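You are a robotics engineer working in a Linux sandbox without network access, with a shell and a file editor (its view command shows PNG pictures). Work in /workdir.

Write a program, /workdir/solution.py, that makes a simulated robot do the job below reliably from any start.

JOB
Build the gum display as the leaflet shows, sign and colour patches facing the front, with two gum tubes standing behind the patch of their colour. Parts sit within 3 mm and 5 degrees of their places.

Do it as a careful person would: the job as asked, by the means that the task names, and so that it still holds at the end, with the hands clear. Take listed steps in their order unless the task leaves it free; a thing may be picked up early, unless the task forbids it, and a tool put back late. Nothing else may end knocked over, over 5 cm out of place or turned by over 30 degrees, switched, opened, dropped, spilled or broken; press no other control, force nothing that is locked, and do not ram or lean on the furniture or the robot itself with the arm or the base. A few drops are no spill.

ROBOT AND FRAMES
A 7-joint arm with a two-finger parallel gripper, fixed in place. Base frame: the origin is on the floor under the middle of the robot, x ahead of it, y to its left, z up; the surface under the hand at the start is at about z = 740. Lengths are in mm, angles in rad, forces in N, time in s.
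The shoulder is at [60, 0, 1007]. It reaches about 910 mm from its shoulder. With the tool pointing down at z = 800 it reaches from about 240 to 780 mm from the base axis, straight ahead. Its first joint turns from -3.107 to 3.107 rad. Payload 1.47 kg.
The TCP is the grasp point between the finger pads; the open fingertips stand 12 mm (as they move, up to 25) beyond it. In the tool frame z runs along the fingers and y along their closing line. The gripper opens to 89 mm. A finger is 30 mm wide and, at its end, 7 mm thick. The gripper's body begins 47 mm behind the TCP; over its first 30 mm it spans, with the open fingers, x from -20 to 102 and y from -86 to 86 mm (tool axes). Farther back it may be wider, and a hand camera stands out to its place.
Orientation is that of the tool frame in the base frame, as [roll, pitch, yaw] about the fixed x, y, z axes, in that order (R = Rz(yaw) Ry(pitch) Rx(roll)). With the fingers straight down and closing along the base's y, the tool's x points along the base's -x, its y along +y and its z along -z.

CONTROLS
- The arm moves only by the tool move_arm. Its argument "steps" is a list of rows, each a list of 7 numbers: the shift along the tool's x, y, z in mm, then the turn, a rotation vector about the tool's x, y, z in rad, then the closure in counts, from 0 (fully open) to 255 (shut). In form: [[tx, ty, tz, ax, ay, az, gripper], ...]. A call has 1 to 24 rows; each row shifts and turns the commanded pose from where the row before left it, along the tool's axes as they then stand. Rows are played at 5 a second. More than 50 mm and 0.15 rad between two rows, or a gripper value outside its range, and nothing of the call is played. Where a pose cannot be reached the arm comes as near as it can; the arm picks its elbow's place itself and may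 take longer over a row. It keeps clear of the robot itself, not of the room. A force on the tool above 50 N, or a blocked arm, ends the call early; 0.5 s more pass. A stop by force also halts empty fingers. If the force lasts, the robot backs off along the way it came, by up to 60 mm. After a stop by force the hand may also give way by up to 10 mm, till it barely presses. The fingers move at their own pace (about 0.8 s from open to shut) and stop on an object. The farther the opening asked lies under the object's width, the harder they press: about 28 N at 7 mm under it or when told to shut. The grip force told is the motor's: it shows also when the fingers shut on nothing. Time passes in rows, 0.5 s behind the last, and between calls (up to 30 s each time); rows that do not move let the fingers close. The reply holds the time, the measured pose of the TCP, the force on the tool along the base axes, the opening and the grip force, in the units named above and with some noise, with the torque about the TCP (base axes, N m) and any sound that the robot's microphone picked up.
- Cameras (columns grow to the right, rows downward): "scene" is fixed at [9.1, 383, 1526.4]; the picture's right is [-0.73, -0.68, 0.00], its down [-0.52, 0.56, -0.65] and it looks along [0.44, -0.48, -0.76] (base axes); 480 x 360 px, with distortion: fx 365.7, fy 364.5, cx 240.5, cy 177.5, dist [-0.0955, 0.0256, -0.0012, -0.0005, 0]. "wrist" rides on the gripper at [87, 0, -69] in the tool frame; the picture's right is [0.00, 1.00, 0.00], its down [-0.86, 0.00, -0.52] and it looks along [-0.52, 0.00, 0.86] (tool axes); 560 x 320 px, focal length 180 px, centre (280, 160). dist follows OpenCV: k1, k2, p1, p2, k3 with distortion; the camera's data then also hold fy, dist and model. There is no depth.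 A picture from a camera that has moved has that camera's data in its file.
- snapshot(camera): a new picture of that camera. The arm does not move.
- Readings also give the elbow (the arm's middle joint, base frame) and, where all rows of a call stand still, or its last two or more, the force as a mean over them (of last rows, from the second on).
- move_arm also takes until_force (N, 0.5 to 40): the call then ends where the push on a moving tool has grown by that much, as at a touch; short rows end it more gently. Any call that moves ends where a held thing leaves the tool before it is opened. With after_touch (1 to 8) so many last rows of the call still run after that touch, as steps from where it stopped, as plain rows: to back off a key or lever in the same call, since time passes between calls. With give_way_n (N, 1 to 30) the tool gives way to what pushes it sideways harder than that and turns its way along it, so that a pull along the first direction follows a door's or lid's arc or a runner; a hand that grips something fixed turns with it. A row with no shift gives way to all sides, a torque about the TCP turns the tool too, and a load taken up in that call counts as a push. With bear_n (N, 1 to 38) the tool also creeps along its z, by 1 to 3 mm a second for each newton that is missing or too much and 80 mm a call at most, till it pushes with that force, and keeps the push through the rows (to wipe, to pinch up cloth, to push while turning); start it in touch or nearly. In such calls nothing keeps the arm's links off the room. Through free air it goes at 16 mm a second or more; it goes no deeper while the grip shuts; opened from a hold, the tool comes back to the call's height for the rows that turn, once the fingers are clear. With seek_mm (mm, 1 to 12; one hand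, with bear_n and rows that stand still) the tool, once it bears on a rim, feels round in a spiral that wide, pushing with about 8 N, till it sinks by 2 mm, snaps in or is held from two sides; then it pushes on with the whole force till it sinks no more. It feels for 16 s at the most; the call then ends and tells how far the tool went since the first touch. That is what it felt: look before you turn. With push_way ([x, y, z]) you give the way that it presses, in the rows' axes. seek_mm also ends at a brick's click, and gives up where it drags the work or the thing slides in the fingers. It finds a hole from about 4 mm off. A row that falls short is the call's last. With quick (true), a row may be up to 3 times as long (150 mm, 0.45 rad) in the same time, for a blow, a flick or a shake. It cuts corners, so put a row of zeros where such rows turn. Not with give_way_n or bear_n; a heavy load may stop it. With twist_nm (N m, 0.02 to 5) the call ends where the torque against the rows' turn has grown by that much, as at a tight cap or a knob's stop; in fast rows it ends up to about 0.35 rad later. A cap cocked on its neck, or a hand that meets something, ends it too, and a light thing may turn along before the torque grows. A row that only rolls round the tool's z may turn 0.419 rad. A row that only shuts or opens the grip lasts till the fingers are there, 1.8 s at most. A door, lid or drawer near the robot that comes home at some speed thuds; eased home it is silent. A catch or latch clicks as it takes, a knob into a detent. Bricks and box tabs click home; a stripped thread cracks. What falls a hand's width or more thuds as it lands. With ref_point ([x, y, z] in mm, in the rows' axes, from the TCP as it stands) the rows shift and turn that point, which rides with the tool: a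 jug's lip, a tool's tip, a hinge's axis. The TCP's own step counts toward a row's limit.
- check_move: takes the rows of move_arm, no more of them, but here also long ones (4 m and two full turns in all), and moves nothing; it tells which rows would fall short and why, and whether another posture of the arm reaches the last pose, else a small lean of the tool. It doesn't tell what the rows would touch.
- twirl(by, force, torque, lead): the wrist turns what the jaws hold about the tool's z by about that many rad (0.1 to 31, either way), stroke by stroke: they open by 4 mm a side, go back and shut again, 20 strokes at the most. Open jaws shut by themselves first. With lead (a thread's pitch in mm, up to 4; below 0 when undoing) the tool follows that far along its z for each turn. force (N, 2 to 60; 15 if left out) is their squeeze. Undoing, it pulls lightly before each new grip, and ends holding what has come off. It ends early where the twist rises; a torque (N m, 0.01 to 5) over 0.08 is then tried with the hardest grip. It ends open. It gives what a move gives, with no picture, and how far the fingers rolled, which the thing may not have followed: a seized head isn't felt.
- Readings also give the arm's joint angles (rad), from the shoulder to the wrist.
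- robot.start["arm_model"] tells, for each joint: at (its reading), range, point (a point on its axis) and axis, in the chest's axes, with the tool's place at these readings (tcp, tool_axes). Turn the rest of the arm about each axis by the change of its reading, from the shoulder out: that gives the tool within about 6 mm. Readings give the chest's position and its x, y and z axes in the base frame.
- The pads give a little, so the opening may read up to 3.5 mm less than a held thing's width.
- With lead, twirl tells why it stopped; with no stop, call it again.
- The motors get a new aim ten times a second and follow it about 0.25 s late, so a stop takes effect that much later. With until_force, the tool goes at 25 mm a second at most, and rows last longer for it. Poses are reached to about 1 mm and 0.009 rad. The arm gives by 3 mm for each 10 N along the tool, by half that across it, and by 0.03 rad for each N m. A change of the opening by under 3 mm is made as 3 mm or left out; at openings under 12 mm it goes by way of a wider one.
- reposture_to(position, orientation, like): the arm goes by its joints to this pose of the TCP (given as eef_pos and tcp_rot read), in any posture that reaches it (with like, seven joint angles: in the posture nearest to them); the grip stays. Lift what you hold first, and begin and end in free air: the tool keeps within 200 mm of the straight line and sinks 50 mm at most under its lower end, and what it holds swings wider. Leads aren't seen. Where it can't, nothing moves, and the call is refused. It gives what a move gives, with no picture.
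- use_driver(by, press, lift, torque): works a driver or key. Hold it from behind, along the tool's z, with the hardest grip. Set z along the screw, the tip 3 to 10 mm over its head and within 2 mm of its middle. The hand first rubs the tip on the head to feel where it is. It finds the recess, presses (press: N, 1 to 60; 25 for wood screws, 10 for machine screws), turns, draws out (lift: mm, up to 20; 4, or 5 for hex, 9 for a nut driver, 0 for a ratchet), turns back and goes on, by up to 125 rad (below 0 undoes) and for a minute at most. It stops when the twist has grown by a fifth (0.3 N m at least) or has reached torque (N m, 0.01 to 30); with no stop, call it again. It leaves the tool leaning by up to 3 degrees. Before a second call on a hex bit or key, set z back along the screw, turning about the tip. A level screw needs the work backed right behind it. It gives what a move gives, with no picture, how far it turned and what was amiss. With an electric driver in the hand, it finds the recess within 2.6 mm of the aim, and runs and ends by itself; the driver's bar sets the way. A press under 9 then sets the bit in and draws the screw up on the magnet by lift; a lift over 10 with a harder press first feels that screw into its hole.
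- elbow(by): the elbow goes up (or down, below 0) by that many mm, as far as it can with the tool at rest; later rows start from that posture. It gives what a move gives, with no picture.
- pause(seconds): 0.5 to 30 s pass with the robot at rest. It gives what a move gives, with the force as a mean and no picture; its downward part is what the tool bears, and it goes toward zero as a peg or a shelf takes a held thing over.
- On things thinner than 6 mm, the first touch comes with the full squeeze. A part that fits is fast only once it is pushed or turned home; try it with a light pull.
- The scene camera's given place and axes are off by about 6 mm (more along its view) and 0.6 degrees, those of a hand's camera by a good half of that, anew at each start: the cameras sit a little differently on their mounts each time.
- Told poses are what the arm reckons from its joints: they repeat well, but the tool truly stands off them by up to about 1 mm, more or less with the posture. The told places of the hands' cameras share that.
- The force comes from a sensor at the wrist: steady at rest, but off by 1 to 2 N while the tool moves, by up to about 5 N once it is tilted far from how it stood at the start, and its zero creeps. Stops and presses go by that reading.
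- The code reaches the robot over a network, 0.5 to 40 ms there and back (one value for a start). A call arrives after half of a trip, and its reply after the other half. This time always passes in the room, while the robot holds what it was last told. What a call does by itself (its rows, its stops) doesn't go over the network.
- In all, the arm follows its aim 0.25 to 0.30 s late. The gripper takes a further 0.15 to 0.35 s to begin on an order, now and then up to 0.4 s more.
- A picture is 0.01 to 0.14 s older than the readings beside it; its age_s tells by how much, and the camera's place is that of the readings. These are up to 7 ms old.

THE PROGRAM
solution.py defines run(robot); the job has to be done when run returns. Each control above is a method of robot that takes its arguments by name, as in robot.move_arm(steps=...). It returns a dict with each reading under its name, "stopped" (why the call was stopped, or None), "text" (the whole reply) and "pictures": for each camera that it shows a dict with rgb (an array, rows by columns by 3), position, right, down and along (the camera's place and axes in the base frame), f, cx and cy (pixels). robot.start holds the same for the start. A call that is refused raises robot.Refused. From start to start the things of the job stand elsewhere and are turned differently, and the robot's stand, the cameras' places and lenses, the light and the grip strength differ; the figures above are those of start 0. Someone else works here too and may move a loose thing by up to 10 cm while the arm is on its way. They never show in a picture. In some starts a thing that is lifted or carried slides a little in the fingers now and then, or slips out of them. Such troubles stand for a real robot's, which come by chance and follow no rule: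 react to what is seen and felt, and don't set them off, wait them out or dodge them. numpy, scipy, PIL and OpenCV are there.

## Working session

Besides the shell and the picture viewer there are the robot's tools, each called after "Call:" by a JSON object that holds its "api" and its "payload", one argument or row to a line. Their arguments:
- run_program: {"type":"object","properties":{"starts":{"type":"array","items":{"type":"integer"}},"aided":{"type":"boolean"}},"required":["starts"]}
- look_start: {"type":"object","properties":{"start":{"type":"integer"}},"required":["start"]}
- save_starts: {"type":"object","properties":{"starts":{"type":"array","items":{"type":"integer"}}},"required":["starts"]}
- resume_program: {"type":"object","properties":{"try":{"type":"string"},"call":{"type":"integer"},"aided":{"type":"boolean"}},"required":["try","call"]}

Start 0 reads:
time: 0.0
eef_pos: [280.2, -286.7, 1069.2]
tcp_rot: [-3.14, 0.0, 3.14]
force: [0.0, 0.0, 0.0]
torque: [0.0, 0.0, 0.0]
gripper_width: 88.8
finger_force: 0.0
joint angles: [-0.899, -0.398, -0.014, 2.14, -0.007, 1.4, 2.232]
elbow: [19.0, 50.9, 1296.9]
chest position: [0.1, -0.1, 1007.0]
chest axes: [[1.0, 0.0, 0.0], [0.0, 1.0, 0.0], [0.0, 0.0, 1.0]]
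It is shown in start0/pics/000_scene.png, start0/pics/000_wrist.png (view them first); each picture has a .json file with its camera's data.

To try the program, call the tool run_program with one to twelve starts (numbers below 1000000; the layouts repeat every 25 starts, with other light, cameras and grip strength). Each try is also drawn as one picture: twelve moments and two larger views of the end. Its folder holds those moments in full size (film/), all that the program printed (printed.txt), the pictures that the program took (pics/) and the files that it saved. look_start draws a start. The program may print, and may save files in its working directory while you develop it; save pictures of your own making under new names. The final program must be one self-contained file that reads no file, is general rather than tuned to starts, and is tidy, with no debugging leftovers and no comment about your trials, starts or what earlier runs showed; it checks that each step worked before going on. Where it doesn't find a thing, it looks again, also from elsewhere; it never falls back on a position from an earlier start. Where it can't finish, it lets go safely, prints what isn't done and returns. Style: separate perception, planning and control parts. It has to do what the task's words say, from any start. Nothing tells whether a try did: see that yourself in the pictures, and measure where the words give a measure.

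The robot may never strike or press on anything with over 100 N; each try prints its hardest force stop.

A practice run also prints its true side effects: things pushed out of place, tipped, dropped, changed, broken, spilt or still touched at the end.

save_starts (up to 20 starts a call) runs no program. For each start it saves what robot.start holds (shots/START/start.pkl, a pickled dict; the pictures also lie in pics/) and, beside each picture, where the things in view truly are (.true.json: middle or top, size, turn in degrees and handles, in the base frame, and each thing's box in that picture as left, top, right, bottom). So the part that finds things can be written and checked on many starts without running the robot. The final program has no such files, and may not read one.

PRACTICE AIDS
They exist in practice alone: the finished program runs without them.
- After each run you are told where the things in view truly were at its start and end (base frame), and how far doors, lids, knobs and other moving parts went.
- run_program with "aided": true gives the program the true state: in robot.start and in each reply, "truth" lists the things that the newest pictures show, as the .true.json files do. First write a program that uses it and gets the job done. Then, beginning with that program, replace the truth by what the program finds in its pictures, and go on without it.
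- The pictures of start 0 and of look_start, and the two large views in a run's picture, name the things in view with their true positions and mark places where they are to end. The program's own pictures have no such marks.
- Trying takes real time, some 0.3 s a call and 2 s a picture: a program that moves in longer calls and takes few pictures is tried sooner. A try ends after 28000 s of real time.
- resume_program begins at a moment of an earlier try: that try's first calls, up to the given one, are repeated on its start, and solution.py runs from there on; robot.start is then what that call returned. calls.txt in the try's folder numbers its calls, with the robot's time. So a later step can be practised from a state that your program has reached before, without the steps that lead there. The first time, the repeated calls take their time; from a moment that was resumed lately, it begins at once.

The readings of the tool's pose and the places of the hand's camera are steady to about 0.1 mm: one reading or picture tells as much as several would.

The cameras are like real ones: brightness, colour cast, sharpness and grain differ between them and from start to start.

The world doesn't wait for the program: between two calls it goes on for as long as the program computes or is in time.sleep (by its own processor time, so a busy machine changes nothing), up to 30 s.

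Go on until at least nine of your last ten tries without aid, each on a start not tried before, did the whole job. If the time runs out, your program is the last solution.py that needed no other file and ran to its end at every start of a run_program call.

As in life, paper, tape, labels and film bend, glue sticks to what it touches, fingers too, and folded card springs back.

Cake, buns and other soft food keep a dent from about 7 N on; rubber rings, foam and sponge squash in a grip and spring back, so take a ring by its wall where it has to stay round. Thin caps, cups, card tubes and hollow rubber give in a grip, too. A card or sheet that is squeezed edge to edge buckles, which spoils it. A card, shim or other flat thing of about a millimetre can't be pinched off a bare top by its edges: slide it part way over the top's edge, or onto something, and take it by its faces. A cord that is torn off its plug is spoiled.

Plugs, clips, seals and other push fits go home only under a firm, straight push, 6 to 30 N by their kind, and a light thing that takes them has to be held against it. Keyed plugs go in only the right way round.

```bash
cd /workdir; ls -laR . | head -50; cat start0/pics/*.json; nproc; free -g; python3 -c "import cv2, scipy, numpy; print(cv2.__version__, scipy.__version__, numpy.__version__)"
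```

```text
.:
total 16
drwxr-xr-x  4 agent agent 4096 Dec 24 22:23 .
drwxr-xr-x 22 root  root  4096 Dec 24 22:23 ..
drwxr-xr-x  2 agent agent 4096 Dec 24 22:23 pics
drwxr-xr-x  3 agent agent 4096 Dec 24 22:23 start0

./pics:
total 8
drwxr-xr-x 2 agent agent 4096 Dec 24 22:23 .
drwxr-xr-x 4 agent agent 4096 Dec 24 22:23 ..

./start0:
total 12
drwxr-xr-x 3 agent agent 4096 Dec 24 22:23 .
drwxr-xr-x 4 agent agent 4096 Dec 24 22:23 ..
drwxr-xr-x 2 agent agent 4096 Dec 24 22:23 pics

./start0/pics:
total 616
drwxr-xr-x 2 agent agent   4096 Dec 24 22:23 .
drwxr-xr-x 3 agent agent   4096 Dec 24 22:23 ..
-rw-r--r-- 1 agent agent    274 Jan  1  1970 000_scene.json
-rw-r--r-- 1 agent agent 293031 Jan  1  1970 000_scene.png
-rw-r--r-- 1 agent agent    196 Jan  1  1970 000_wrist.json
-rw-r--r-- 1 agent agent 315635 Jan  1  1970 000_wrist.png
{"position": [9.1, 383.0, 1526.4], "right": [-0.7323, -0.681, 0.0], "down": [-0.5179, 0.5569, -0.6493], "along": [0.4422, -0.4755, -0.7605], "f": 365.7, "cx": 240.5, "cy": 177.5, "fy": 364.5, "dist": [-0.0955, 0.0256, -0.0012, -0.0005, 0], "model": "radial", "age_s": 0.038}{"position": [193.0, -287.6, 1139.1], "right": [0.0011, 1.0, -0.0016], "down": [0.8569, -0.0002, 0.5155], "along": [0.5154, -0.0019, -0.8569], "f": 180.4, "cx": 280.0, "cy": 160.0, "age_s": 0.042}2
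               total        used        free      shared  buff/cache   available
Mem:               3           0           3           0           0           3
Swap:              0           0           0
4.12.0 1.16.1 2.3.5
```

View /workdir/start0/pics/000_scene.png

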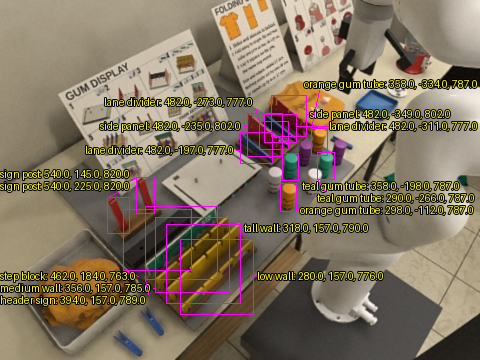

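View /workdir/start0/pics/000_wrist.png

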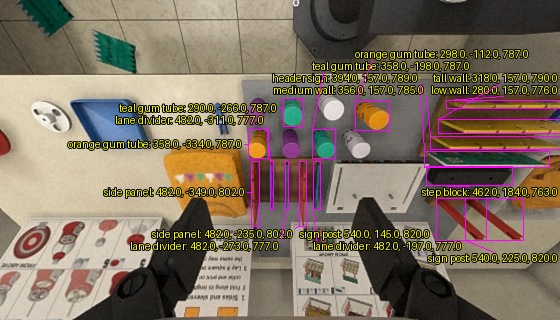

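Call:
{"api": "save_starts", "payload": {
  "starts": [0,1,2,3,4,5,6,7,8,9,10,11]
}}

```text
shots/0: start.pkl, pics/000_scene.true.json, pics/000_wrist.true.json
shots/1: start.pkl, pics/000_scene.true.json, pics/000_wrist.true.json
shots/2: start.pkl, pics/000_scene.true.json, pics/000_wrist.true.json
shots/3: start.pkl, pics/000_scene.true.json, pics/000_wrist.true.json
shots/4: start.pkl, pics/000_scene.true.json, pics/000_wrist.true.json
shots/5: start.pkl, pics/000_scene.true.json, pics/000_wrist.true.json
shots/6: start.pkl, pics/000_scene.true.json, pics/000_wrist.true.json
shots/7: start.pkl, pics/000_scene.true.json, pics/000_wrist.true.json
shots/8: start.pkl, pics/000_scene.true.json, pics/000_wrist.true.json
shots/9: start.pkl, pics/000_scene.true.json, pics/000_wrist.true.json
shots/10: start.pkl, pics/000_scene.true.json, pics/000_wrist.true.json
shots/11: start.pkl, pics/000_scene.true.json, pics/000_wrist.true.json
```

Call:
{"api": "look_start", "payload": {
  "start": 1
}}

```text
time: 0.0
eef_pos: [407.4, 190.9, 1080.9]
tcp_rot: [-3.142, 0.0, -3.142]
force: [0.0, 0.0, 0.0]
torque: [0.0, 0.0, 0.0]
gripper_width: 88.7
finger_force: 0.3
joint angles: [1.152, -0.333, -0.541, 1.998, -0.171, 1.435, -2.482]
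elbow: [62.9, -60.0, 1299.1]
chest position: [0.2, 0.2, 1007.0]
chest axes: [[1.0, 0.0002, 0.0], [-0.0002, 1.0, 0.0], [0.0, 0.0, 1.0]]
pictures: runs/002_start1/pics/000_scene.png, runs/002_start1/pics/000_wrist.png
```

```bash
cd /workdir; ls -R shots/0 runs; cat shots/0/pics/000_scene.true.json; echo; python3 -c "
import pickle
d=pickle.load(open('shots/0/start.pkl','rb'))
for k,v in d.items():
    if k=='pictures':
        for c,p in v.items(): print(c,{a:(b if a!='rgb' else b.shape) for a,b in p.items()})
    else: print(k,v)
"
```

```text
runs:
002_start1

runs/002_start1:
pics

runs/002_start1/pics:
000_scene.json
000_scene.png
000_wrist.json
000_wrist.png

shots/0:
pics
start.pkl

shots/0/pics:
000_scene.json
000_scene.png
000_scene.true.json
000_wrist.json
000_wrist.png
000_wrist.true.json
{"time_s": 0.0, "things": [{"name": "side panel", "centre": [482.0, -235.0, 802.0], "size": [5.0, 124.0, 98.0], "yaw": -90.0, "tilt": 0, "foot_top_z": [753.0, 851.0], "box": [247, 113, 282, 156]}, {"name": "side panel", "centre": [482.0, -349.0, 802.0], "size": [5.0, 124.0, 98.0], "yaw": -90.0, "tilt": 0, "foot_top_z": [753.0, 851.0], "box": [271, 95, 306, 136]}, {"name": "step block", "centre": [462.0, 184.0, 763.0], "size": [176.0, 38.0, 28.0], "yaw": -90.0, "tilt": 0, "foot_top_z": [749.0, 777.0], "box": [123, 209, 191, 270]}, {"name": "low wall", "centre": [280.0, 157.0, 776.0], "size": [216.0, 5.0, 46.0], "yaw": -90.0, "tilt": 0, "foot_top_z": [753.0, 799.0], "box": [180, 239, 253, 314]}, {"name": "medium wall", "centre": [356.0, 157.0, 785.0], "size": [216.0, 5.0, 64.0], "yaw": -90.0, "tilt": 0, "foot_top_z": [753.0, 817.0], "box": [155, 217, 229, 292]}, {"name": "tall wall", "centre": [318.0, 157.0, 790.0], "size": [216.0, 5.0, 74.0], "yaw": -90.0, "tilt": 0, "foot_top_z":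 [753.0, 827.0], "box": [166, 224, 240, 303]}, {"name": "lane divider", "centre": [482.0, -197.0, 777.0], "size": [5.0, 120.0, 48.0], "yaw": -90.0, "tilt": 0, "foot_top_z": [753.0, 801.0], "box": [240, 132, 272, 163]}, {"name": "lane divider", "centre": [482.0, -273.0, 777.0], "size": [5.0, 120.0, 48.0], "yaw": -90.0, "tilt": 0, "foot_top_z": [753.0, 801.0], "box": [259, 121, 288, 149]}, {"name": "lane divider", "centre": [482.0, -311.0, 777.0], "size": [5.0, 120.0, 48.0], "yaw": -90.0, "tilt": 0, "foot_top_z": [753.0, 801.0], "box": [264, 114, 296, 142]}, {"name": "sign post", "centre": [540.0, 225.0, 820.0], "size": [16.0, 12.0, 135.0], "yaw": -90.0, "tilt": 0, "foot_top_z": [753.0, 888.0], "box": [107, 197, 129, 233]}, {"name": "sign post", "centre": [540.0, 145.0, 820.0], "size": [16.0, 12.0, 135.0], "yaw": -90.0, "tilt": 0, "foot_top_z": [753.0, 888.0], "box": [136, 177, 154, 213]}, {"name": "header sign", "centre": [394.0, 157.0, 789.0], "size": [210.0, 3.0, 72.0], "yaw": -90.0, "tilt": 0, "foot_top_z": [753.0, 825.0], "box": [145, 206, 217, 279]}, {"name": "teal gum tube", "centre": [358.0, -198.0, 787.0], "size": [35.0, 35.0, 76.0], "yaw": -55.0, "tilt": 0, "foot_top_z": [749.0, 825.0], "box": [282, 153, 298, 180]}, {"name": "teal gum tube", "centre": [290.0, -266.0, 787.0], "size": [35.0, 35.0, 76.0], "yaw": -106.0, "tilt": 0, "foot_top_z": [749.0, 825.0], "box": [317, 152, 334, 179]}, {"name": "orange gum tube", "centre": [358.0, -334.0, 787.0], "size": [35.0, 35.0, 76.0], "yaw": -21.0, "tilt": 0, "foot_top_z": [749.0, 825.0], "box": [311, 128, 327, 155]}, {"name": "orange gum tube", "centre": [298.0, -112.0, 787.0], "size": [35.0, 35.0, 76.0], "yaw": -33.0, "tilt": 0, "foot_top_z": [749.0, 825.0], "box": [280, 183, 296, 211]}]}
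stopped None
text time: 0.0
eef_pos: [280.2, -286.7, 1069.2]
tcp_rot: [-3.14, 0.0, 3.14]
force: [0.0, 0.0, 0.0]
torque: [0.0, 0.0, 0.0]
gripper_width: 88.8
finger_force: 0.0
joint angles: [-0.899, -0.398, -0.014, 2.14, -0.007, 1.4, 2.232]
elbow: [19.0, 50.9, 1296.9]
chest position: [0.1, -0.1, 1007.0]
chest axes: [[1.0, 0.0, 0.0], [0.0, 1.0, 0.0], [0.0, 0.0, 1.0]]
time 0.0
eef_pos [280.2, -286.7, 1069.2]
tcp_rot [-3.14, 0.0, 3.14]
force [0.0, 0.0, 0.0]
torque [0.0, 0.0, 0.0]
gripper_width 88.8
finger_force 0.0
joint angles [-0.899, -0.398, -0.014, 2.14, -0.007, 1.4, 2.232]
elbow [19.0, 50.9, 1296.9]
chest position [0.1, -0.1, 1007.0]
chest axes [[1.0, 0.0, 0.0], [0.0, 1.0, 0.0], [0.0, 0.0, 1.0]]
scene {'position': array([   9.1,  383. , 1526.4]), 'right': array([-0.7323, -0.681 ,  0.    ]), 'down': array([-0.5179,  0.5569, -0.6493]), 'along': array([ 0.4422, -0.4755, -0.7605]), 'f': 365.7, 'cx': 240.5, 'cy': 177.5, 'fy': 364.5, 'dist': array([-0.0955,  0.0256, -0.0012, -0.0005,  0.    ]), 'model': 'radial', 'age_s': 0.038, 'rgb': (360, 480, 3)}
wrist {'position': array([ 193. , -287.6, 1139.1]), 'right': array([ 0.0011,  1.    , -0.0016]), 'down': array([ 8.569e-01, -2.000e-04,  5.155e-01]), 'along': array([ 0.5154, -0.0019, -0.8569]), 'f': 180.4, 'cx': 280.0, 'cy': 160.0, 'age_s': 0.042, 'rgb': (320, 560, 3)}
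arm_model {'at': [-0.8985, -0.39828, -0.01379, 2.1389, -0.00628, 1.40028, 2.23245], 'range': [[-3.05433, 3.05433], [-2.02458, 2.05949], [-3.05433, 3.05433], [-0.05236, 3.15905], [-3.05433, 3.05433], [-1.65806, 3.10669], [-3.05433, 3.05433]], 'point': [[60.0, 0.0, 0.0], [60.0, 0.0, 0.0], [-10.8, 88.9, 270.1], [18.8, 50.6, 290.4], [233.6, -226.6, 308.9], [233.6, -226.6, 308.9], [280.2, -286.7, 212.0]], 'axis': [[0.0, 0.0, 1.0], [0.7824, 0.6228, 0.0], [-0.2415, 0.3035, 0.9217], [0.7902, 0.6128, 0.0053], [0.6047, -0.7783, -0.169], [0.7896, 0.6136, -0.0009], [-0.0003, -0.001, -1.0]], 'slides': [False, False, False, False, False, False, False], 'tcp': [280.2, -286.8, 62.2], 'tool_axes': [[-1.0, 0.001, 0.0003], [0.001, 1.0, -0.001], [-0.0003, -0.001, -1.0]]}
```

View /workdir/runs/002_start1/pics/000_scene.png

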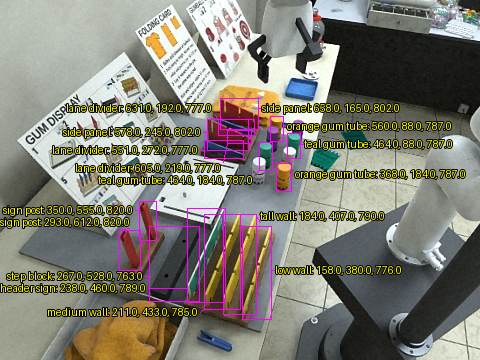

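View /workdir/runs/002_start1/pics/000_wrist.png

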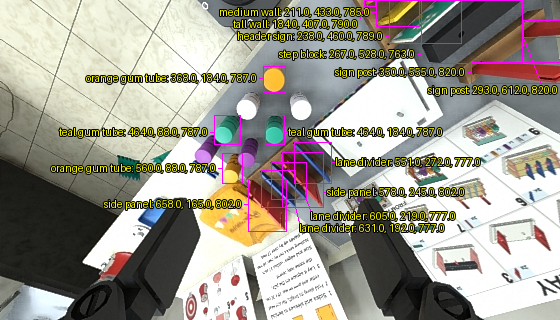

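```bash
cd /workdir; mkdir -p tmp; python3 -c "
import cv2
for s in (0,1):
  for c in ('scene','wrist'):
    im=cv2.imread(f'shots/{s}/pics/000_{c}.png')
    cv2.imwrite(f'tmp/{s}_{c}.png',cv2.resize(im,None,fx=3,fy=3,interpolation=cv2.INTER_CUBIC))
"
python3 - <<'E'
import json,pickle
for s in range(12):
    d=pickle.load(open(f'/workdir/shots/{s}/start.pkl','rb'))
    print('START',s,d['eef_pos'],d['tcp_rot'],d['pictures']['scene']['position'],d['pictures']['scene']['along'], d['pictures']['wrist']['f'],d['pictures']['wrist'].get('dist'))
    T={}
    for c in ('scene','wrist'):
        for t in json.load(open(f'/workdir/shots/{s}/pics/000_{c}.true.json'))['things']:
            T[(t['name'],tuple(t['centre']))]=t
    for k,t in T.items(): print('   ',t['name'],t['centre'],t['size'],t['yaw'])
E
```

```text
START 0 [280.2, -286.7, 1069.2] [-3.14, 0.0, 3.14] [   9.1  383.  1526.4] [ 0.4422 -0.4755 -0.7605] 180.4 None
    side panel [482.0, -235.0, 802.0] [5.0, 124.0, 98.0] -90.0
    side panel [482.0, -349.0, 802.0] [5.0, 124.0, 98.0] -90.0
    step block [462.0, 184.0, 763.0] [176.0, 38.0, 28.0] -90.0
    low wall [280.0, 157.0, 776.0] [216.0, 5.0, 46.0] -90.0
    medium wall [356.0, 157.0, 785.0] [216.0, 5.0, 64.0] -90.0
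    tall wall [318.0, 157.0, 790.0] [216.0, 5.0, 74.0] -90.0
    lane divider [482.0, -197.0, 777.0] [5.0, 120.0, 48.0] -90.0
    lane divider [482.0, -273.0, 777.0] [5.0, 120.0, 48.0] -90.0
    lane divider [482.0, -311.0, 777.0] [5.0, 120.0, 48.0] -90.0
    sign post [540.0, 225.0, 820.0] [16.0, 12.0, 135.0] -90.0
    sign post [540.0, 145.0, 820.0] [16.0, 12.0, 135.0] -90.0
    header sign [394.0, 157.0, 789.0] [210.0, 3.0, 72.0] -90.0
    teal gum tube [358.0, -198.0, 787.0] [35.0, 35.0, 76.0] -55.0
    teal gum tube [290.0, -266.0, 787.0] [35.0, 35.0, 76.0] -106.0
    orange gum tube [358.0, -334.0, 787.0] [35.0, 35.0, 76.0] -21.0
    orange gum tube [298.0, -112.0, 787.0] [35.0, 35.0, 76.0] -33.0
START 1 [407.4, 190.9, 1080.9] [-3.142, 0.0, -3.142] [-184.4  606.2 1455.4] [ 0.6331 -0.3326 -0.699 ] 180.4 None
    side panel [578.0, 245.0, 802.0] [5.0, 124.0, 98.0] -45.0
    side panel [658.0, 165.0, 802.0] [5.0, 124.0, 98.0] -45.0
    step block [267.0, 528.0, 763.0] [176.0, 38.0, 28.0] -45.0
    low wall [158.0, 380.0, 776.0] [216.0, 5.0, 46.0] -45.0
    medium wall [211.0, 433.0, 785.0] [216.0, 5.0, 64.0] -45.0
    tall wall [184.0, 407.0, 790.0] [216.0, 5.0, 74.0] -45.0
    lane divider [551.0, 272.0, 777.0] [5.0, 120.0, 48.0] -45.0
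    lane divider [605.0, 219.0, 777.0] [5.0, 120.0, 48.0] -45.0
    lane divider [631.0, 192.0, 777.0] [5.0, 120.0, 48.0] -45.0
    sign post [293.0, 612.0, 820.0] [16.0, 12.0, 135.0] -45.0
    sign post [350.0, 555.0, 820.0] [16.0, 12.0, 135.0] -45.0
    header sign [238.0, 460.0, 789.0] [210.0, 3.0, 72.0] -45.0
    teal gum tube [464.0, 184.0, 787.0] [35.0, 35.0, 76.0] -10.0
    teal gum tube [464.0, 88.0, 787.0] [35.0, 35.0, 76.0] -61.0
    orange gum tube [560.0, 88.0, 787.0] [35.0, 35.0, 76.0] 24.0
    orange gum tube [368.0, 184.0, 787.0] [35.0, 35.0, 76.0] -95.0
START 2 [461.3, 265.1, 1079.6] [3.141, 0.0, -3.14] [-103.3  407.  1536.4] [ 0.5882 -0.1196 -0.7999] 180.4 None
    side panel [648.0, 245.0, 802.0] [5.0, 124.0, 98.0] -45.0
    side panel [729.0, 165.0, 802.0] [5.0, 124.0, 98.0] -45.0
    step block [338.0, 528.0, 763.0] [176.0, 38.0, 28.0] -45.0
    low wall [228.0, 380.0, 776.0] [216.0, 5.0, 46.0] -45.0
    medium wall [282.0, 434.0, 785.0] [216.0, 5.0, 64.0] -45.0
    tall wall [255.0, 407.0, 790.0] [216.0, 5.0, 74.0] -45.0
    lane divider [621.0, 272.0, 777.0] [5.0, 120.0, 48.0] -45.0
    lane divider [675.0, 219.0, 777.0] [5.0, 120.0, 48.0] -45.0
    lane divider [702.0, 192.0, 777.0] [5.0, 120.0, 48.0] -45.0
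    sign post [364.0, 612.0, 820.0] [16.0, 12.0, 135.0] -45.0
    sign post [421.0, 555.0, 820.0] [16.0, 12.0, 135.0] -45.0
    header sign [309.0, 460.0, 789.0] [210.0, 3.0, 72.0] -45.0
    teal gum tube [528.0, 197.0, 787.0] [35.0, 35.0, 76.0] -129.0
    teal gum tube [535.0, 88.0, 787.0] [35.0, 35.0, 76.0] -61.0
    orange gum tube [616.0, 86.0, 787.0] [35.0, 35.0, 76.0] -138.0
    orange gum tube [438.0, 184.0, 787.0] [35.0, 35.0, 76.0] -95.0
START 3 [454.7, -88.2, 1063.2] [-3.141, 0.0, 3.142] [ 212.  -631.3 1524.1] [ 0.2166  0.5834 -0.7828] 180.4 None
    side panel [482.0, -285.0, 802.0] [5.0, 124.0, 98.0] -90.0
    side panel [482.0, -399.0, 802.0] [5.0, 124.0, 98.0] -90.0
    step block [462.0, 134.0, 763.0] [176.0, 38.0, 28.0] -90.0
    low wall [280.0, 107.0, 776.0] [216.0, 5.0, 46.0] -90.0
    medium wall [356.0, 107.0, 785.0] [216.0, 5.0, 64.0] -90.0
    tall wall [318.0, 107.0, 790.0] [216.0, 5.0, 74.0] -90.0
    lane divider [482.0, -247.0, 777.0] [5.0, 120.0, 48.0] -90.0
    lane divider [482.0, -323.0, 777.0] [5.0, 120.0, 48.0] -90.0
    lane divider [482.0, -361.0, 777.0] [5.0, 120.0, 48.0] -90.0
    sign post [540.0, 175.0, 820.0] [16.0, 12.0, 135.0] -90.0
    sign post [540.0, 95.0, 820.0] [16.0, 12.0, 135.0] -90.0
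    header sign [394.0, 107.0, 789.0] [210.0, 3.0, 72.0] -90.0
    teal gum tube [377.0, -246.0, 787.0] [35.0, 35.0, 76.0] -55.0
    teal gum tube [290.0, -316.0, 787.0] [35.0, 35.0, 76.0] -106.0
    orange gum tube [358.0, -384.0, 787.0] [35.0, 35.0, 76.0] -21.0
    orange gum tube [290.0, -180.0, 787.0] [35.0, 35.0, 76.0] -140.0
START 4 [458.1, -67.6, 1065.9] [-3.141, 0.0, -3.14] [ 656.3 -259.  1494. ] [-0.1956  0.6283 -0.7529] 180.4 None
    side panel [613.0, 210.0, 802.0] [5.0, 124.0, 98.0] -45.0
    side panel [694.0, 130.0, 802.0] [5.0, 124.0, 98.0] -45.0
    step block [303.0, 472.0, 763.0] [176.0, 38.0, 28.0] 132.0
    low wall [193.0, 344.0, 776.0] [216.0, 5.0, 46.0] -45.0
    medium wall [247.0, 398.0, 785.0] [216.0, 5.0, 64.0] -45.0
    tall wall [220.0, 371.0, 790.0] [216.0, 5.0, 74.0] -45.0
    lane divider [586.0, 237.0, 777.0] [5.0, 120.0, 48.0] -45.0
    lane divider [640.0, 183.0, 777.0] [5.0, 120.0, 48.0] -45.0
    lane divider [667.0, 156.0, 777.0] [5.0, 120.0, 48.0] -45.0
    sign post [329.0, 576.0, 820.0] [16.0, 12.0, 135.0] -45.0
    sign post [385.0, 520.0, 820.0] [16.0, 12.0, 135.0] -45.0
    header sign [274.0, 425.0, 789.0] [210.0, 3.0, 72.0] -45.0
    teal gum tube [499.0, 149.0, 787.0] [35.0, 35.0, 76.0] -10.0
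    teal gum tube [499.0, 52.0, 787.0] [35.0, 35.0, 76.0] -61.0
    orange gum tube [595.0, 52.0, 787.0] [35.0, 35.0, 76.0] 24.0
    orange gum tube [403.0, 149.0, 787.0] [35.0, 35.0, 76.0] -95.0
START 5 [333.4, 409.6, 1047.7] [3.141, -0.002, 3.14] [ 514.4 -266.6 1585.5] [-0.1024  0.5237 -0.8457] 180.4 None
    side panel [648.0, 175.0, 802.0] [5.0, 124.0, 98.0] -45.0
    side panel [729.0, 94.0, 802.0] [5.0, 124.0, 98.0] -45.0
    step block [338.0, 457.0, 763.0] [176.0, 38.0, 28.0] -45.0
    low wall [228.0, 309.0, 776.0] [216.0, 5.0, 46.0] -45.0
    medium wall [282.0, 363.0, 785.0] [216.0, 5.0, 64.0] -45.0
    tall wall [255.0, 336.0, 790.0] [216.0, 5.0, 74.0] -45.0
    lane divider [622.0, 202.0, 777.0] [5.0, 120.0, 48.0] -45.0
    lane divider [675.0, 148.0, 777.0] [5.0, 120.0, 48.0] -45.0
    lane divider [702.0, 121.0, 777.0] [5.0, 120.0, 48.0] -45.0
    sign post [364.0, 541.0, 820.0] [16.0, 12.0, 135.0] -45.0
    sign post [421.0, 484.0, 820.0] [16.0, 12.0, 135.0] -45.0
    header sign [309.0, 390.0, 789.0] [210.0, 3.0, 72.0] -45.0
    teal gum tube [535.0, 113.0, 787.0] [35.0, 35.0, 76.0] -10.0
    teal gum tube [535.0, 17.0, 787.0] [35.0, 35.0, 76.0] -61.0
    orange gum tube [631.0, 17.0, 787.0] [35.0, 35.0, 76.0] 24.0
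    orange gum tube [438.0, 113.0, 787.0] [35.0, 35.0, 76.0] -95.0
START 6 [367.8, -7.4, 1083.7] [3.141, 0.0, -3.141] [ 747.  -461.9 1782. ] [-0.2475  0.5943 -0.7652] 180.4 None
    side panel [613.0, 210.0, 802.0] [5.0, 124.0, 98.0] -45.0
    side panel [694.0, 130.0, 802.0] [5.0, 124.0, 98.0] -45.0
    step block [303.0, 492.0, 763.0] [176.0, 38.0, 28.0] -45.0
    low wall [193.0, 344.0, 776.0] [216.0, 5.0, 46.0] -45.0
    medium wall [247.0, 398.0, 785.0] [216.0, 5.0, 64.0] -45.0
    tall wall [220.0, 371.0, 790.0] [216.0, 5.0, 74.0] -45.0
    lane divider [586.0, 237.0, 777.0] [5.0, 120.0, 48.0] -45.0
    lane divider [640.0, 183.0, 777.0] [5.0, 120.0, 48.0] -45.0
    lane divider [667.0, 156.0, 777.0] [5.0, 120.0, 48.0] -45.0
    sign post [329.0, 576.0, 820.0] [16.0, 12.0, 135.0] -45.0
    sign post [385.0, 520.0, 820.0] [16.0, 12.0, 135.0] -45.0
    header sign [274.0, 425.0, 789.0] [210.0, 3.0, 72.0] -45.0
    teal gum tube [499.0, 149.0, 787.0] [35.0, 35.0, 76.0] -10.0
    teal gum tube [499.0, 52.0, 787.0] [35.0, 35.0, 76.0] -61.0
    orange gum tube [595.0, 52.0, 787.0] [35.0, 35.0, 76.0] 24.0
    orange gum tube [395.0, 159.0, 787.0] [35.0, 35.0, 76.0] -1.0
START 7 [472.8, 15.8, 1077.2] [3.14, 0.002, -3.141] [-184.3  394.4 1438.5] [ 0.7106 -0.1897 -0.6776] 180.4 None
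    side panel [648.0, 175.0, 802.0] [5.0, 124.0, 98.0] -45.0
    side panel [729.0, 94.0, 802.0] [5.0, 124.0, 98.0] -45.0
    step block [338.0, 457.0, 763.0] [176.0, 38.0, 28.0] -45.0
    low wall [228.0, 309.0, 776.0] [216.0, 5.0, 46.0] -45.0
    medium wall [282.0, 363.0, 785.0] [216.0, 5.0, 64.0] -45.0
    tall wall [255.0, 336.0, 790.0] [216.0, 5.0, 74.0] -45.0
    lane divider [622.0, 202.0, 777.0] [5.0, 120.0, 48.0] -45.0
    lane divider [675.0, 148.0, 777.0] [5.0, 120.0, 48.0] -45.0
    lane divider [702.0, 121.0, 777.0] [5.0, 120.0, 48.0] -45.0
    sign post [364.0, 541.0, 820.0] [16.0, 12.0, 135.0] -45.0
    sign post [421.0, 484.0, 820.0] [16.0, 12.0, 135.0] -45.0
    header sign [309.0, 390.0, 789.0] [210.0, 3.0, 72.0] -45.0
    teal gum tube [535.0, 113.0, 787.0] [35.0, 35.0, 76.0] -10.0
    teal gum tube [535.0, 17.0, 787.0] [35.0, 35.0, 76.0] -61.0
    orange gum tube [631.0, 17.0, 787.0] [35.0, 35.0, 76.0] 24.0
    orange gum tube [436.0, 102.0, 787.0] [35.0, 35.0, 76.0] -1.0
START 8 [402.9, 145.8, 1006.3] [3.14, 0.0, 3.142] [ -95.9  523.8 1554.6] [ 0.5649 -0.2117 -0.7975] 180.4 None
    side panel [613.0, 281.0, 802.0] [5.0, 124.0, 98.0] -45.0
    side panel [694.0, 200.0, 802.0] [5.0, 124.0, 98.0] -45.0
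    step block [303.0, 563.0, 763.0] [176.0, 38.0, 28.0] -45.0
    low wall [193.0, 415.0, 776.0] [216.0, 5.0, 46.0] -45.0
    medium wall [247.0, 469.0, 785.0] [216.0, 5.0, 64.0] -45.0
    tall wall [220.0, 442.0, 790.0] [216.0, 5.0, 74.0] -45.0
    lane divider [586.0, 308.0, 777.0] [5.0, 120.0, 48.0] -45.0
    lane divider [640.0, 254.0, 777.0] [5.0, 120.0, 48.0] -45.0
    lane divider [667.0, 227.0, 777.0] [5.0, 120.0, 48.0] -45.0
    sign post [329.0, 647.0, 820.0] [16.0, 12.0, 135.0] -45.0
    sign post [385.0, 591.0, 820.0] [16.0, 12.0, 135.0] -45.0
    header sign [274.0, 496.0, 789.0] [210.0, 3.0, 72.0] -45.0
    teal gum tube [499.0, 219.0, 787.0] [35.0, 35.0, 76.0] -10.0
    teal gum tube [499.0, 123.0, 787.0] [35.0, 35.0, 76.0] -61.0
    orange gum tube [595.0, 123.0, 787.0] [35.0, 35.0, 76.0] 24.0
    orange gum tube [385.0, 216.0, 787.0] [35.0, 35.0, 76.0] 87.0
START 9 [451.1, -103.8, 1039.9] [-3.141, 0.0, -3.14] [ 877.  -425.4 1357.2] [-0.3931  0.6944 -0.6027] 180.4 None
    side panel [719.0, 104.0, 802.0] [5.0, 124.0, 98.0] -45.0
    side panel [800.0, 23.0, 802.0] [5.0, 124.0, 98.0] -45.0
    step block [409.0, 386.0, 763.0] [176.0, 38.0, 28.0] -45.0
    low wall [299.0, 238.0, 776.0] [216.0, 5.0, 46.0] -45.0
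    medium wall [353.0, 292.0, 785.0] [216.0, 5.0, 64.0] -45.0
    tall wall [326.0, 265.0, 790.0] [216.0, 5.0, 74.0] -45.0
    lane divider [692.0, 131.0, 777.0] [5.0, 120.0, 48.0] -45.0
    lane divider [746.0, 77.0, 777.0] [5.0, 120.0, 48.0] -45.0
    lane divider [773.0, 50.0, 777.0] [5.0, 120.0, 48.0] -45.0
    sign post [435.0, 470.0, 820.0] [16.0, 12.0, 135.0] -45.0
    sign post [491.0, 414.0, 820.0] [16.0, 12.0, 135.0] -45.0
    header sign [380.0, 319.0, 789.0] [210.0, 3.0, 72.0] -45.0
    teal gum tube [605.0, 43.0, 787.0] [35.0, 35.0, 76.0] -10.0
    teal gum tube [605.0, -54.0, 787.0] [35.0, 35.0, 76.0] -61.0
    orange gum tube [701.0, -54.0, 787.0] [35.0, 35.0, 76.0] 24.0
    orange gum tube [491.0, 50.0, 787.0] [35.0, 35.0, 76.0] -37.0
START 10 [402.8, 32.2, 1061.3] [3.138, -0.002, 3.138] [ 859.6 -280.7 1391.9] [-0.4376  0.6336 -0.638 ] 180.4 None
    side panel [684.0, 210.0, 802.0] [5.0, 124.0, 98.0] -45.0
    side panel [764.0, 130.0, 802.0] [5.0, 124.0, 98.0] -45.0
    step block [373.0, 492.0, 763.0] [176.0, 38.0, 28.0] -45.0
    low wall [264.0, 344.0, 776.0] [216.0, 5.0, 46.0] -45.0
    medium wall [317.0, 398.0, 785.0] [216.0, 5.0, 64.0] -45.0
    tall wall [291.0, 371.0, 790.0] [216.0, 5.0, 74.0] -45.0
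    lane divider [657.0, 237.0, 777.0] [5.0, 120.0, 48.0] -45.0
    lane divider [711.0, 183.0, 777.0] [5.0, 120.0, 48.0] -45.0
    lane divider [737.0, 156.0, 777.0] [5.0, 120.0, 48.0] -45.0
    sign post [399.0, 576.0, 820.0] [16.0, 12.0, 135.0] -45.0
    sign post [456.0, 520.0, 820.0] [16.0, 12.0, 135.0] -45.0
    header sign [344.0, 425.0, 789.0] [210.0, 3.0, 72.0] -45.0
    teal gum tube [570.0, 149.0, 787.0] [35.0, 35.0, 76.0] -10.0
    teal gum tube [570.0, 52.0, 787.0] [35.0, 35.0, 76.0] -61.0
    orange gum tube [666.0, 52.0, 787.0] [35.0, 35.0, 76.0] 24.0
    orange gum tube [474.0, 149.0, 787.0] [35.0, 35.0, 76.0] -95.0
START 11 [144.9, -354.4, 1077.2] [-3.142, 0.0, 3.141] [ 202.4  425.9 1547.4] [ 0.1997 -0.5841 -0.7867] 180.4 None
    side panel [482.0, -285.0, 802.0] [5.0, 124.0, 98.0] -90.0
    side panel [482.0, -399.0, 802.0] [5.0, 124.0, 98.0] -90.0
    step block [462.0, 134.0, 763.0] [176.0, 38.0, 28.0] -90.0
    low wall [280.0, 107.0, 776.0] [216.0, 5.0, 46.0] -90.0
    medium wall [356.0, 107.0, 785.0] [216.0, 5.0, 64.0] -90.0
    tall wall [318.0, 107.0, 790.0] [216.0, 5.0, 74.0] -90.0
    lane divider [482.0, -247.0, 777.0] [5.0, 120.0, 48.0] -90.0
    lane divider [482.0, -323.0, 777.0] [5.0, 120.0, 48.0] -90.0
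    lane divider [482.0, -361.0, 777.0] [5.0, 120.0, 48.0] -90.0
    sign post [540.0, 175.0, 820.0] [16.0, 12.0, 135.0] -90.0
    sign post [540.0, 95.0, 820.0] [16.0, 12.0, 135.0] -90.0
    header sign [394.0, 107.0, 789.0] [210.0, 3.0, 72.0] -90.0
    teal gum tube [358.0, -248.0, 787.0] [35.0, 35.0, 76.0] -55.0
    teal gum tube [290.0, -316.0, 787.0] [35.0, 35.0, 76.0] -106.0
    orange gum tube [358.0, -384.0, 787.0] [35.0, 35.0, 76.0] -21.0
    orange gum tube [290.0, -180.0, 787.0] [35.0, 35.0, 76.0] -140.0
```

View /workdir/tmp/0_scene.png

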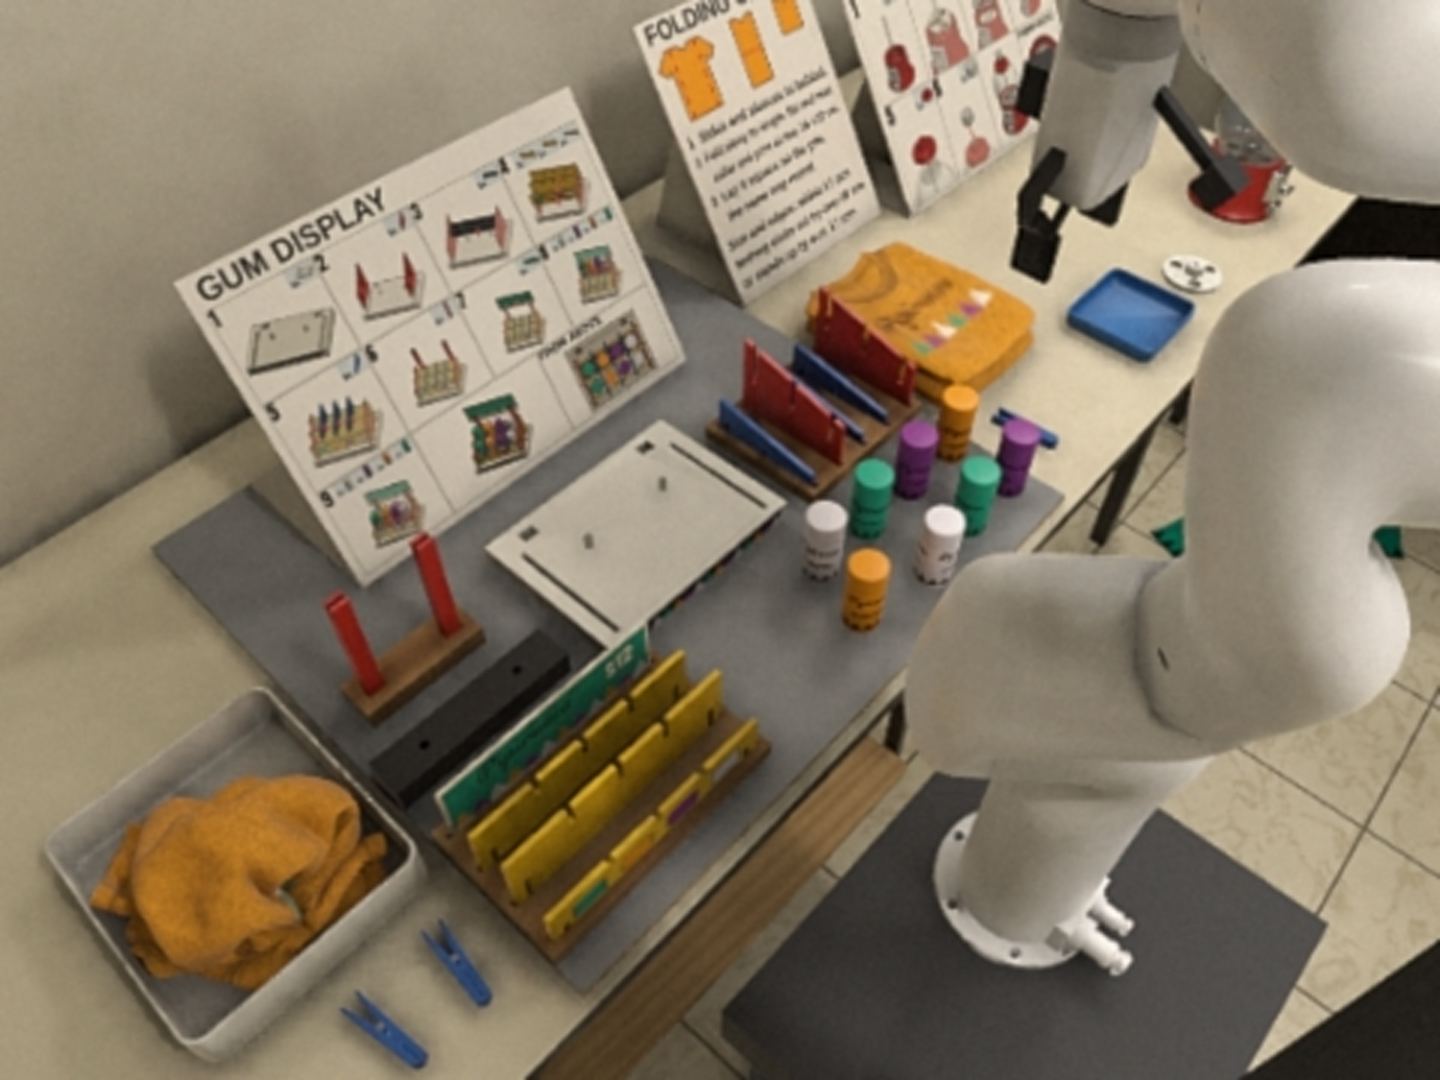

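View /workdir/tmp/0_wrist.png

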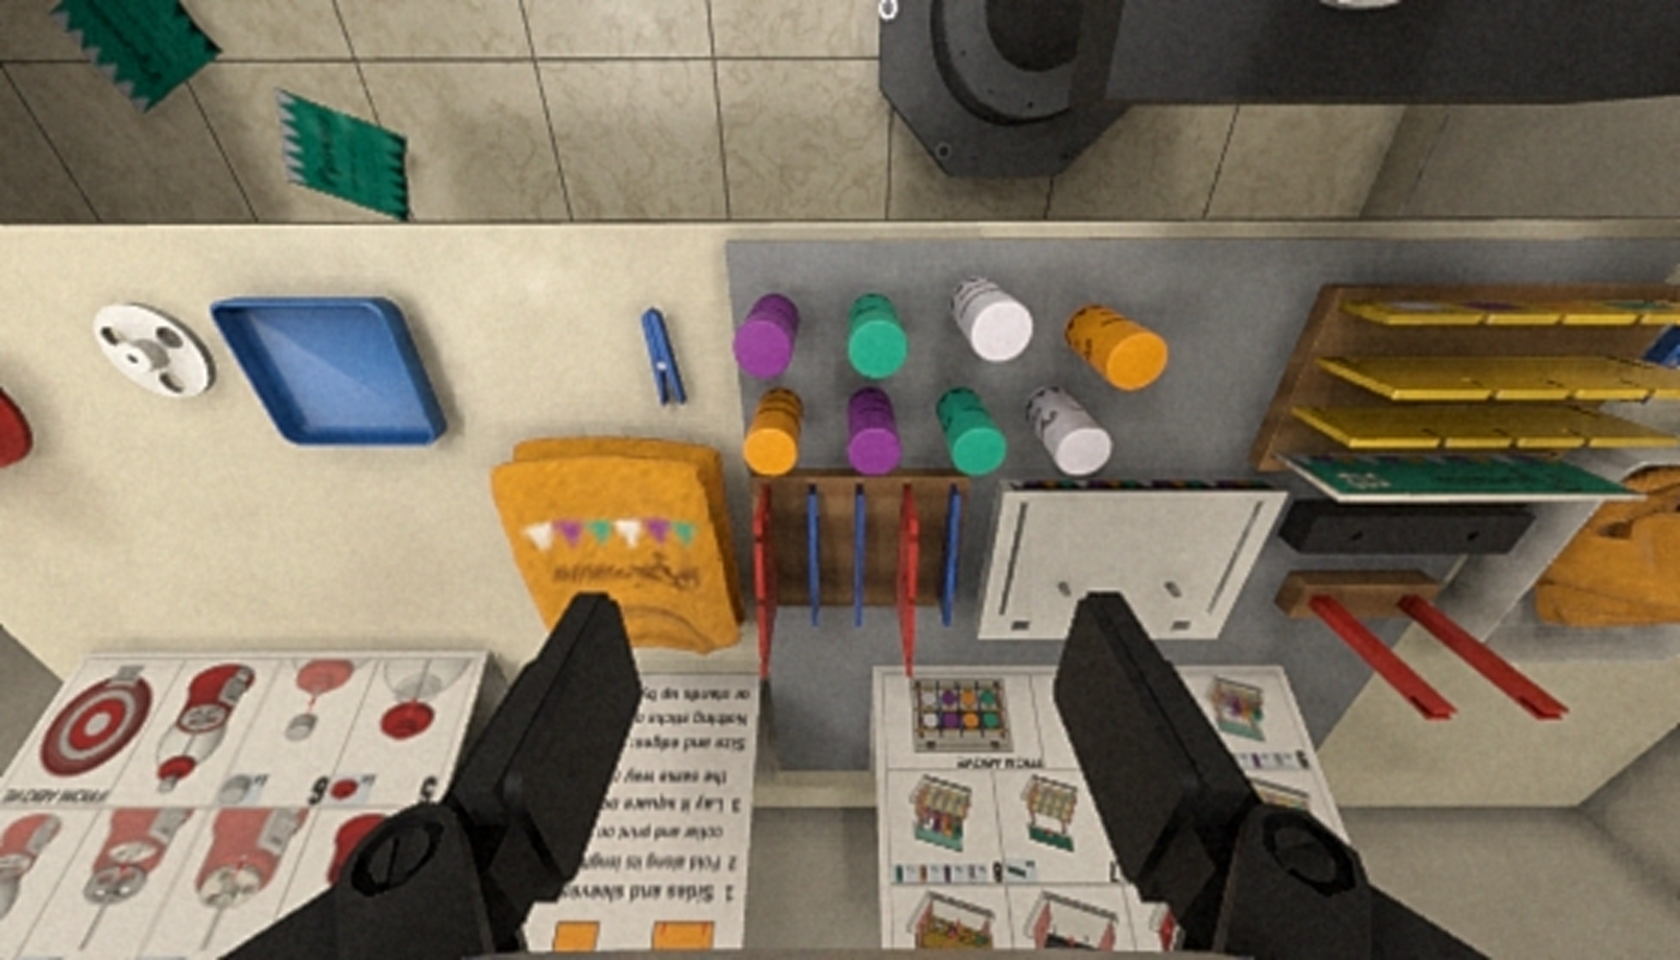

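Call:
{"api": "save_starts", "payload": {
  "starts": [12,13,14,15,16,17,18,19,20,21,22,23,24]
}}

```text
shots/12: start.pkl, pics/000_scene.true.json, pics/000_wrist.true.json
shots/13: start.pkl, pics/000_scene.true.json, pics/000_wrist.true.json
shots/14: start.pkl, pics/000_scene.true.json, pics/000_wrist.true.json
shots/15: start.pkl, pics/000_scene.true.json, pics/000_wrist.true.json
shots/16: start.pkl, pics/000_scene.true.json, pics/000_wrist.true.json
shots/17: start.pkl, pics/000_scene.true.json, pics/000_wrist.true.json
shots/18: start.pkl, pics/000_scene.true.json, pics/000_wrist.true.json
shots/19: start.pkl, pics/000_scene.true.json, pics/000_wrist.true.json
shots/20: start.pkl, pics/000_scene.true.json, pics/000_wrist.true.json
shots/21: start.pkl, pics/000_scene.true.json, pics/000_wrist.true.json
shots/22: start.pkl, pics/000_scene.true.json, pics/000_wrist.true.json
shots/23: start.pkl, pics/000_scene.true.json, pics/000_wrist.true.json
shots/24: start.pkl, pics/000_scene.true.json, pics/000_wrist.true.json
```

```bash
cd /workdir; python3 - <<'E'
import json,pickle,cv2,numpy as np
for s in range(25):
    d=pickle.load(open(f'/workdir/shots/{s}/start.pkl','rb'))
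    T={}
    for c in ('scene','wrist'):
        for t in json.load(open(f'/workdir/shots/{s}/pics/000_{c}.true.json'))['things']:
            T[(t['name'],tuple(t['centre']))]=t
    L=list(T.values())
    lw=[t for t in L if t['name']=='low wall'][0]
    a=np.radians(lw['yaw']+90); R=np.array([[np.cos(a),-np.sin(a)],[np.sin(a),np.cos(a)]])
    o=np.array(lw['centre'][:2])
    print(s,d['eef_pos'],lw['centre'][:2],lw['yaw'],len(L),' '.join(f"{t['name'][:6].strip()}{tuple(np.round(R.T@(np.array(t['centre'][:2])-o)).astype(int).tolist())}" for t in L), [t['yaw']-lw['yaw'] for t in L if 'tube' not in t['name'] and t['yaw']!=lw['yaw']])
ims=[cv2.imread(f'shots/{s}/pics/000_scene.png') for s in range(25)]
for k in range(3):
    sub=ims[k*9:k*9+9]
    while len(sub)<9: sub.append(np.zeros_like(ims[0]))
    cv2.imwrite(f'tmp/scenes{k}.png',np.vstack([np.hstack(sub[i*3:i*3+3]) for i in range(3)]))
E
```

```text
0 [280.2, -286.7, 1069.2] [280.0, 157.0] -90.0 16 side p(202, -392) side p(202, -506) step b(182, 27) low wa(0, 0) medium(76, 0) tall w(38, 0) lane d(202, -354) lane d(202, -430) lane d(202, -468) sign p(260, 68) sign p(260, -12) header(114, 0) teal g(78, -355) teal g(10, -423) orange(78, -491) orange(18, -269) []
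1 [407.4, 190.9, 1080.9] [158.0, 380.0] -45.0 16 side p(202, -392) side p(202, -506) step b(182, 28) low wa(0, 0) medium(75, 0) tall w(37, 1) lane d(202, -354) lane d(202, -430) lane d(202, -467) sign p(260, 69) sign p(260, -12) header(113, 0) teal g(78, -355) teal g(10, -423) orange(78, -491) orange(10, -287) []
2 [461.3, 265.1, 1079.6] [228.0, 380.0] -45.0 16 side p(202, -392) side p(202, -506) step b(182, 27) low wa(0, 0) medium(76, 0) tall w(38, 0) lane d(202, -354) lane d(202, -430) lane d(202, -468) sign p(260, 68) sign p(260, -13) header(114, -1) teal g(83, -342) teal g(11, -424) orange(66, -482) orange(10, -287) []
3 [454.7, -88.2, 1063.2] [280.0, 107.0] -90.0 16 side p(202, -392) side p(202, -506) step b(182, 27) low wa(0, 0) medium(76, 0) tall w(38, 0) lane d(202, -354) lane d(202, -430) lane d(202, -468) sign p(260, 68) sign p(260, -12) header(114, 0) teal g(97, -353) teal g(10, -423) orange(78, -491) orange(10, -287) []
4 [458.1, -67.6, 1065.9] [193.0, 344.0] -45.0 16 side p(202, -392) side p(203, -506) step b(168, 13) low wa(0, 0) medium(76, 0) tall w(38, 0) lane d(202, -354) lane d(202, -430) lane d(202, -468) sign p(260, 68) sign p(260, -11) header(115, 0) teal g(78, -354) teal g(10, -423) orange(78, -491) orange(11, -286) [177.0]
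5 [333.4, 409.6, 1047.7] [228.0, 309.0] -45.0 16 side p(202, -392) side p(202, -506) step b(182, 27) low wa(0, 0) medium(76, 0) tall w(38, 0) lane d(203, -354) lane d(202, -430) lane d(202, -468) sign p(260, 68) sign p(260, -13) header(115, 0) teal g(78, -356) teal g(11, -424) orange(78, -491) orange(10, -287) []
6 [367.8, -7.4, 1083.7] [193.0, 344.0] -45.0 16 side p(202, -392) side p(203, -506) step b(182, 27) low wa(0, 0) medium(76, 0) tall w(38, 0) lane d(202, -354) lane d(202, -430) lane d(202, -468) sign p(260, 68) sign p(260, -11) header(115, 0) teal g(78, -354) teal g(10, -423) orange(78, -491) orange(12, -274) []
7 [472.8, 15.8, 1077.2] [228.0, 309.0] -45.0 16 side p(202, -392) side p(202, -506) step b(182, 27) low wa(0, 0) medium(76, 0) tall w(38, 0) lane d(203, -354) lane d(202, -430) lane d(202, -468) sign p(260, 68) sign p(260, -13) header(115, 0) teal g(78, -356) teal g(11, -424) orange(78, -491) orange(1, -293) []
8 [402.9, 145.8, 1006.3] [193.0, 415.0] -45.0 16 side p(202, -392) side p(202, -506) step b(182, 27) low wa(0, 0) medium(76, 0) tall w(38, 0) lane d(202, -354) lane d(202, -430) lane d(202, -468) sign p(260, 68) sign p(260, -11) header(115, 0) teal g(78, -355) teal g(10, -423) orange(78, -491) orange(-5, -276) []
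9 [451.1, -103.8, 1039.9] [299.0, 238.0] -45.0 16 side p(202, -392) side p(202, -506) step b(182, 27) low wa(0, 0) medium(76, 0) tall w(38, 0) lane d(202, -354) lane d(202, -430) lane d(202, -468) sign p(260, 68) sign p(260, -11) header(115, 0) teal g(78, -354) teal g(10, -423) orange(78, -491) orange(3, -269) []
10 [402.8, 32.2, 1061.3] [264.0, 344.0] -45.0 16 side p(202, -392) side p(202, -505) step b(182, 28) low wa(0, 0) medium(76, 1) tall w(38, 0) lane d(202, -354) lane d(202, -430) lane d(202, -467) sign p(260, 69) sign p(260, -11) header(114, 1) teal g(78, -354) teal g(10, -423) orange(78, -491) orange(11, -286) []
11 [144.9, -354.4, 1077.2] [280.0, 107.0] -90.0 16 side p(202, -392) side p(202, -506) step b(182, 27) low wa(0, 0) medium(76, 0) tall w(38, 0) lane d(202, -354) lane d(202, -430) lane d(202, -468) sign p(260, 68) sign p(260, -12) header(114, 0) teal g(78, -355) teal g(10, -423) orange(78, -491) orange(10, -287) []
12 [455.9, -81.0, 1069.1] [280.0, 107.0] -90.0 16 side p(202, -392) side p(202, -506) step b(182, 27) low wa(0, 0) medium(76, 0) tall w(38, 0) lane d(202, -354) lane d(202, -430) lane d(202, -468) sign p(260, 68) sign p(260, -12) header(114, 0) teal g(78, -355) teal g(10, -423) orange(78, -491) orange(10, -287) []
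13 [271.3, 263.0, 1002.2] [228.0, 238.0] -45.0 16 side p(202, -392) side p(202, -506) step b(182, 27) low wa(0, 0) medium(76, 0) tall w(38, 0) lane d(203, -354) lane d(202, -430) lane d(202, -468) sign p(260, 68) sign p(261, -12) header(115, 0) teal g(74, -347) teal g(11, -424) orange(78, -491) orange(11, -286) []
14 [378.6, 100.6, 1075.6] [158.0, 380.0] -45.0 16 side p(202, -392) side p(202, -506) step b(182, 28) low wa(0, 0) medium(75, 0) tall w(37, 1) lane d(202, -354) lane d(202, -430) lane d(202, -467) sign p(260, 69) sign p(260, -12) header(113, 0) teal g(78, -355) teal g(10, -423) orange(78, -491) orange(11, -269) []
15 [407.2, -220.4, 1057.8] [228.0, 238.0] -45.0 16 side p(202, -392) side p(202, -506) step b(182, 27) low wa(0, 0) medium(76, 0) tall w(38, 0) lane d(203, -354) lane d(202, -430) lane d(202, -468) sign p(260, 68) sign p(261, -12) header(115, 0) teal g(78, -356) teal g(11, -424) orange(78, -491) orange(10, -287) []
16 [212.4, -320.8, 1028.5] [280.0, 57.0] -90.0 16 side p(202, -392) side p(202, -506) step b(155, 25) low wa(0, 0) medium(76, 0) tall w(38, 0) lane d(202, -354) lane d(202, -430) lane d(202, -468) sign p(260, 68) sign p(260, -12) header(114, 0) teal g(78, -355) teal g(10, -423) orange(78, -491) orange(18, -273) [183.0]Traceback (most recent call last):
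  File "<stdin>", line 9, in <module>
IndexError: list index out of range
```

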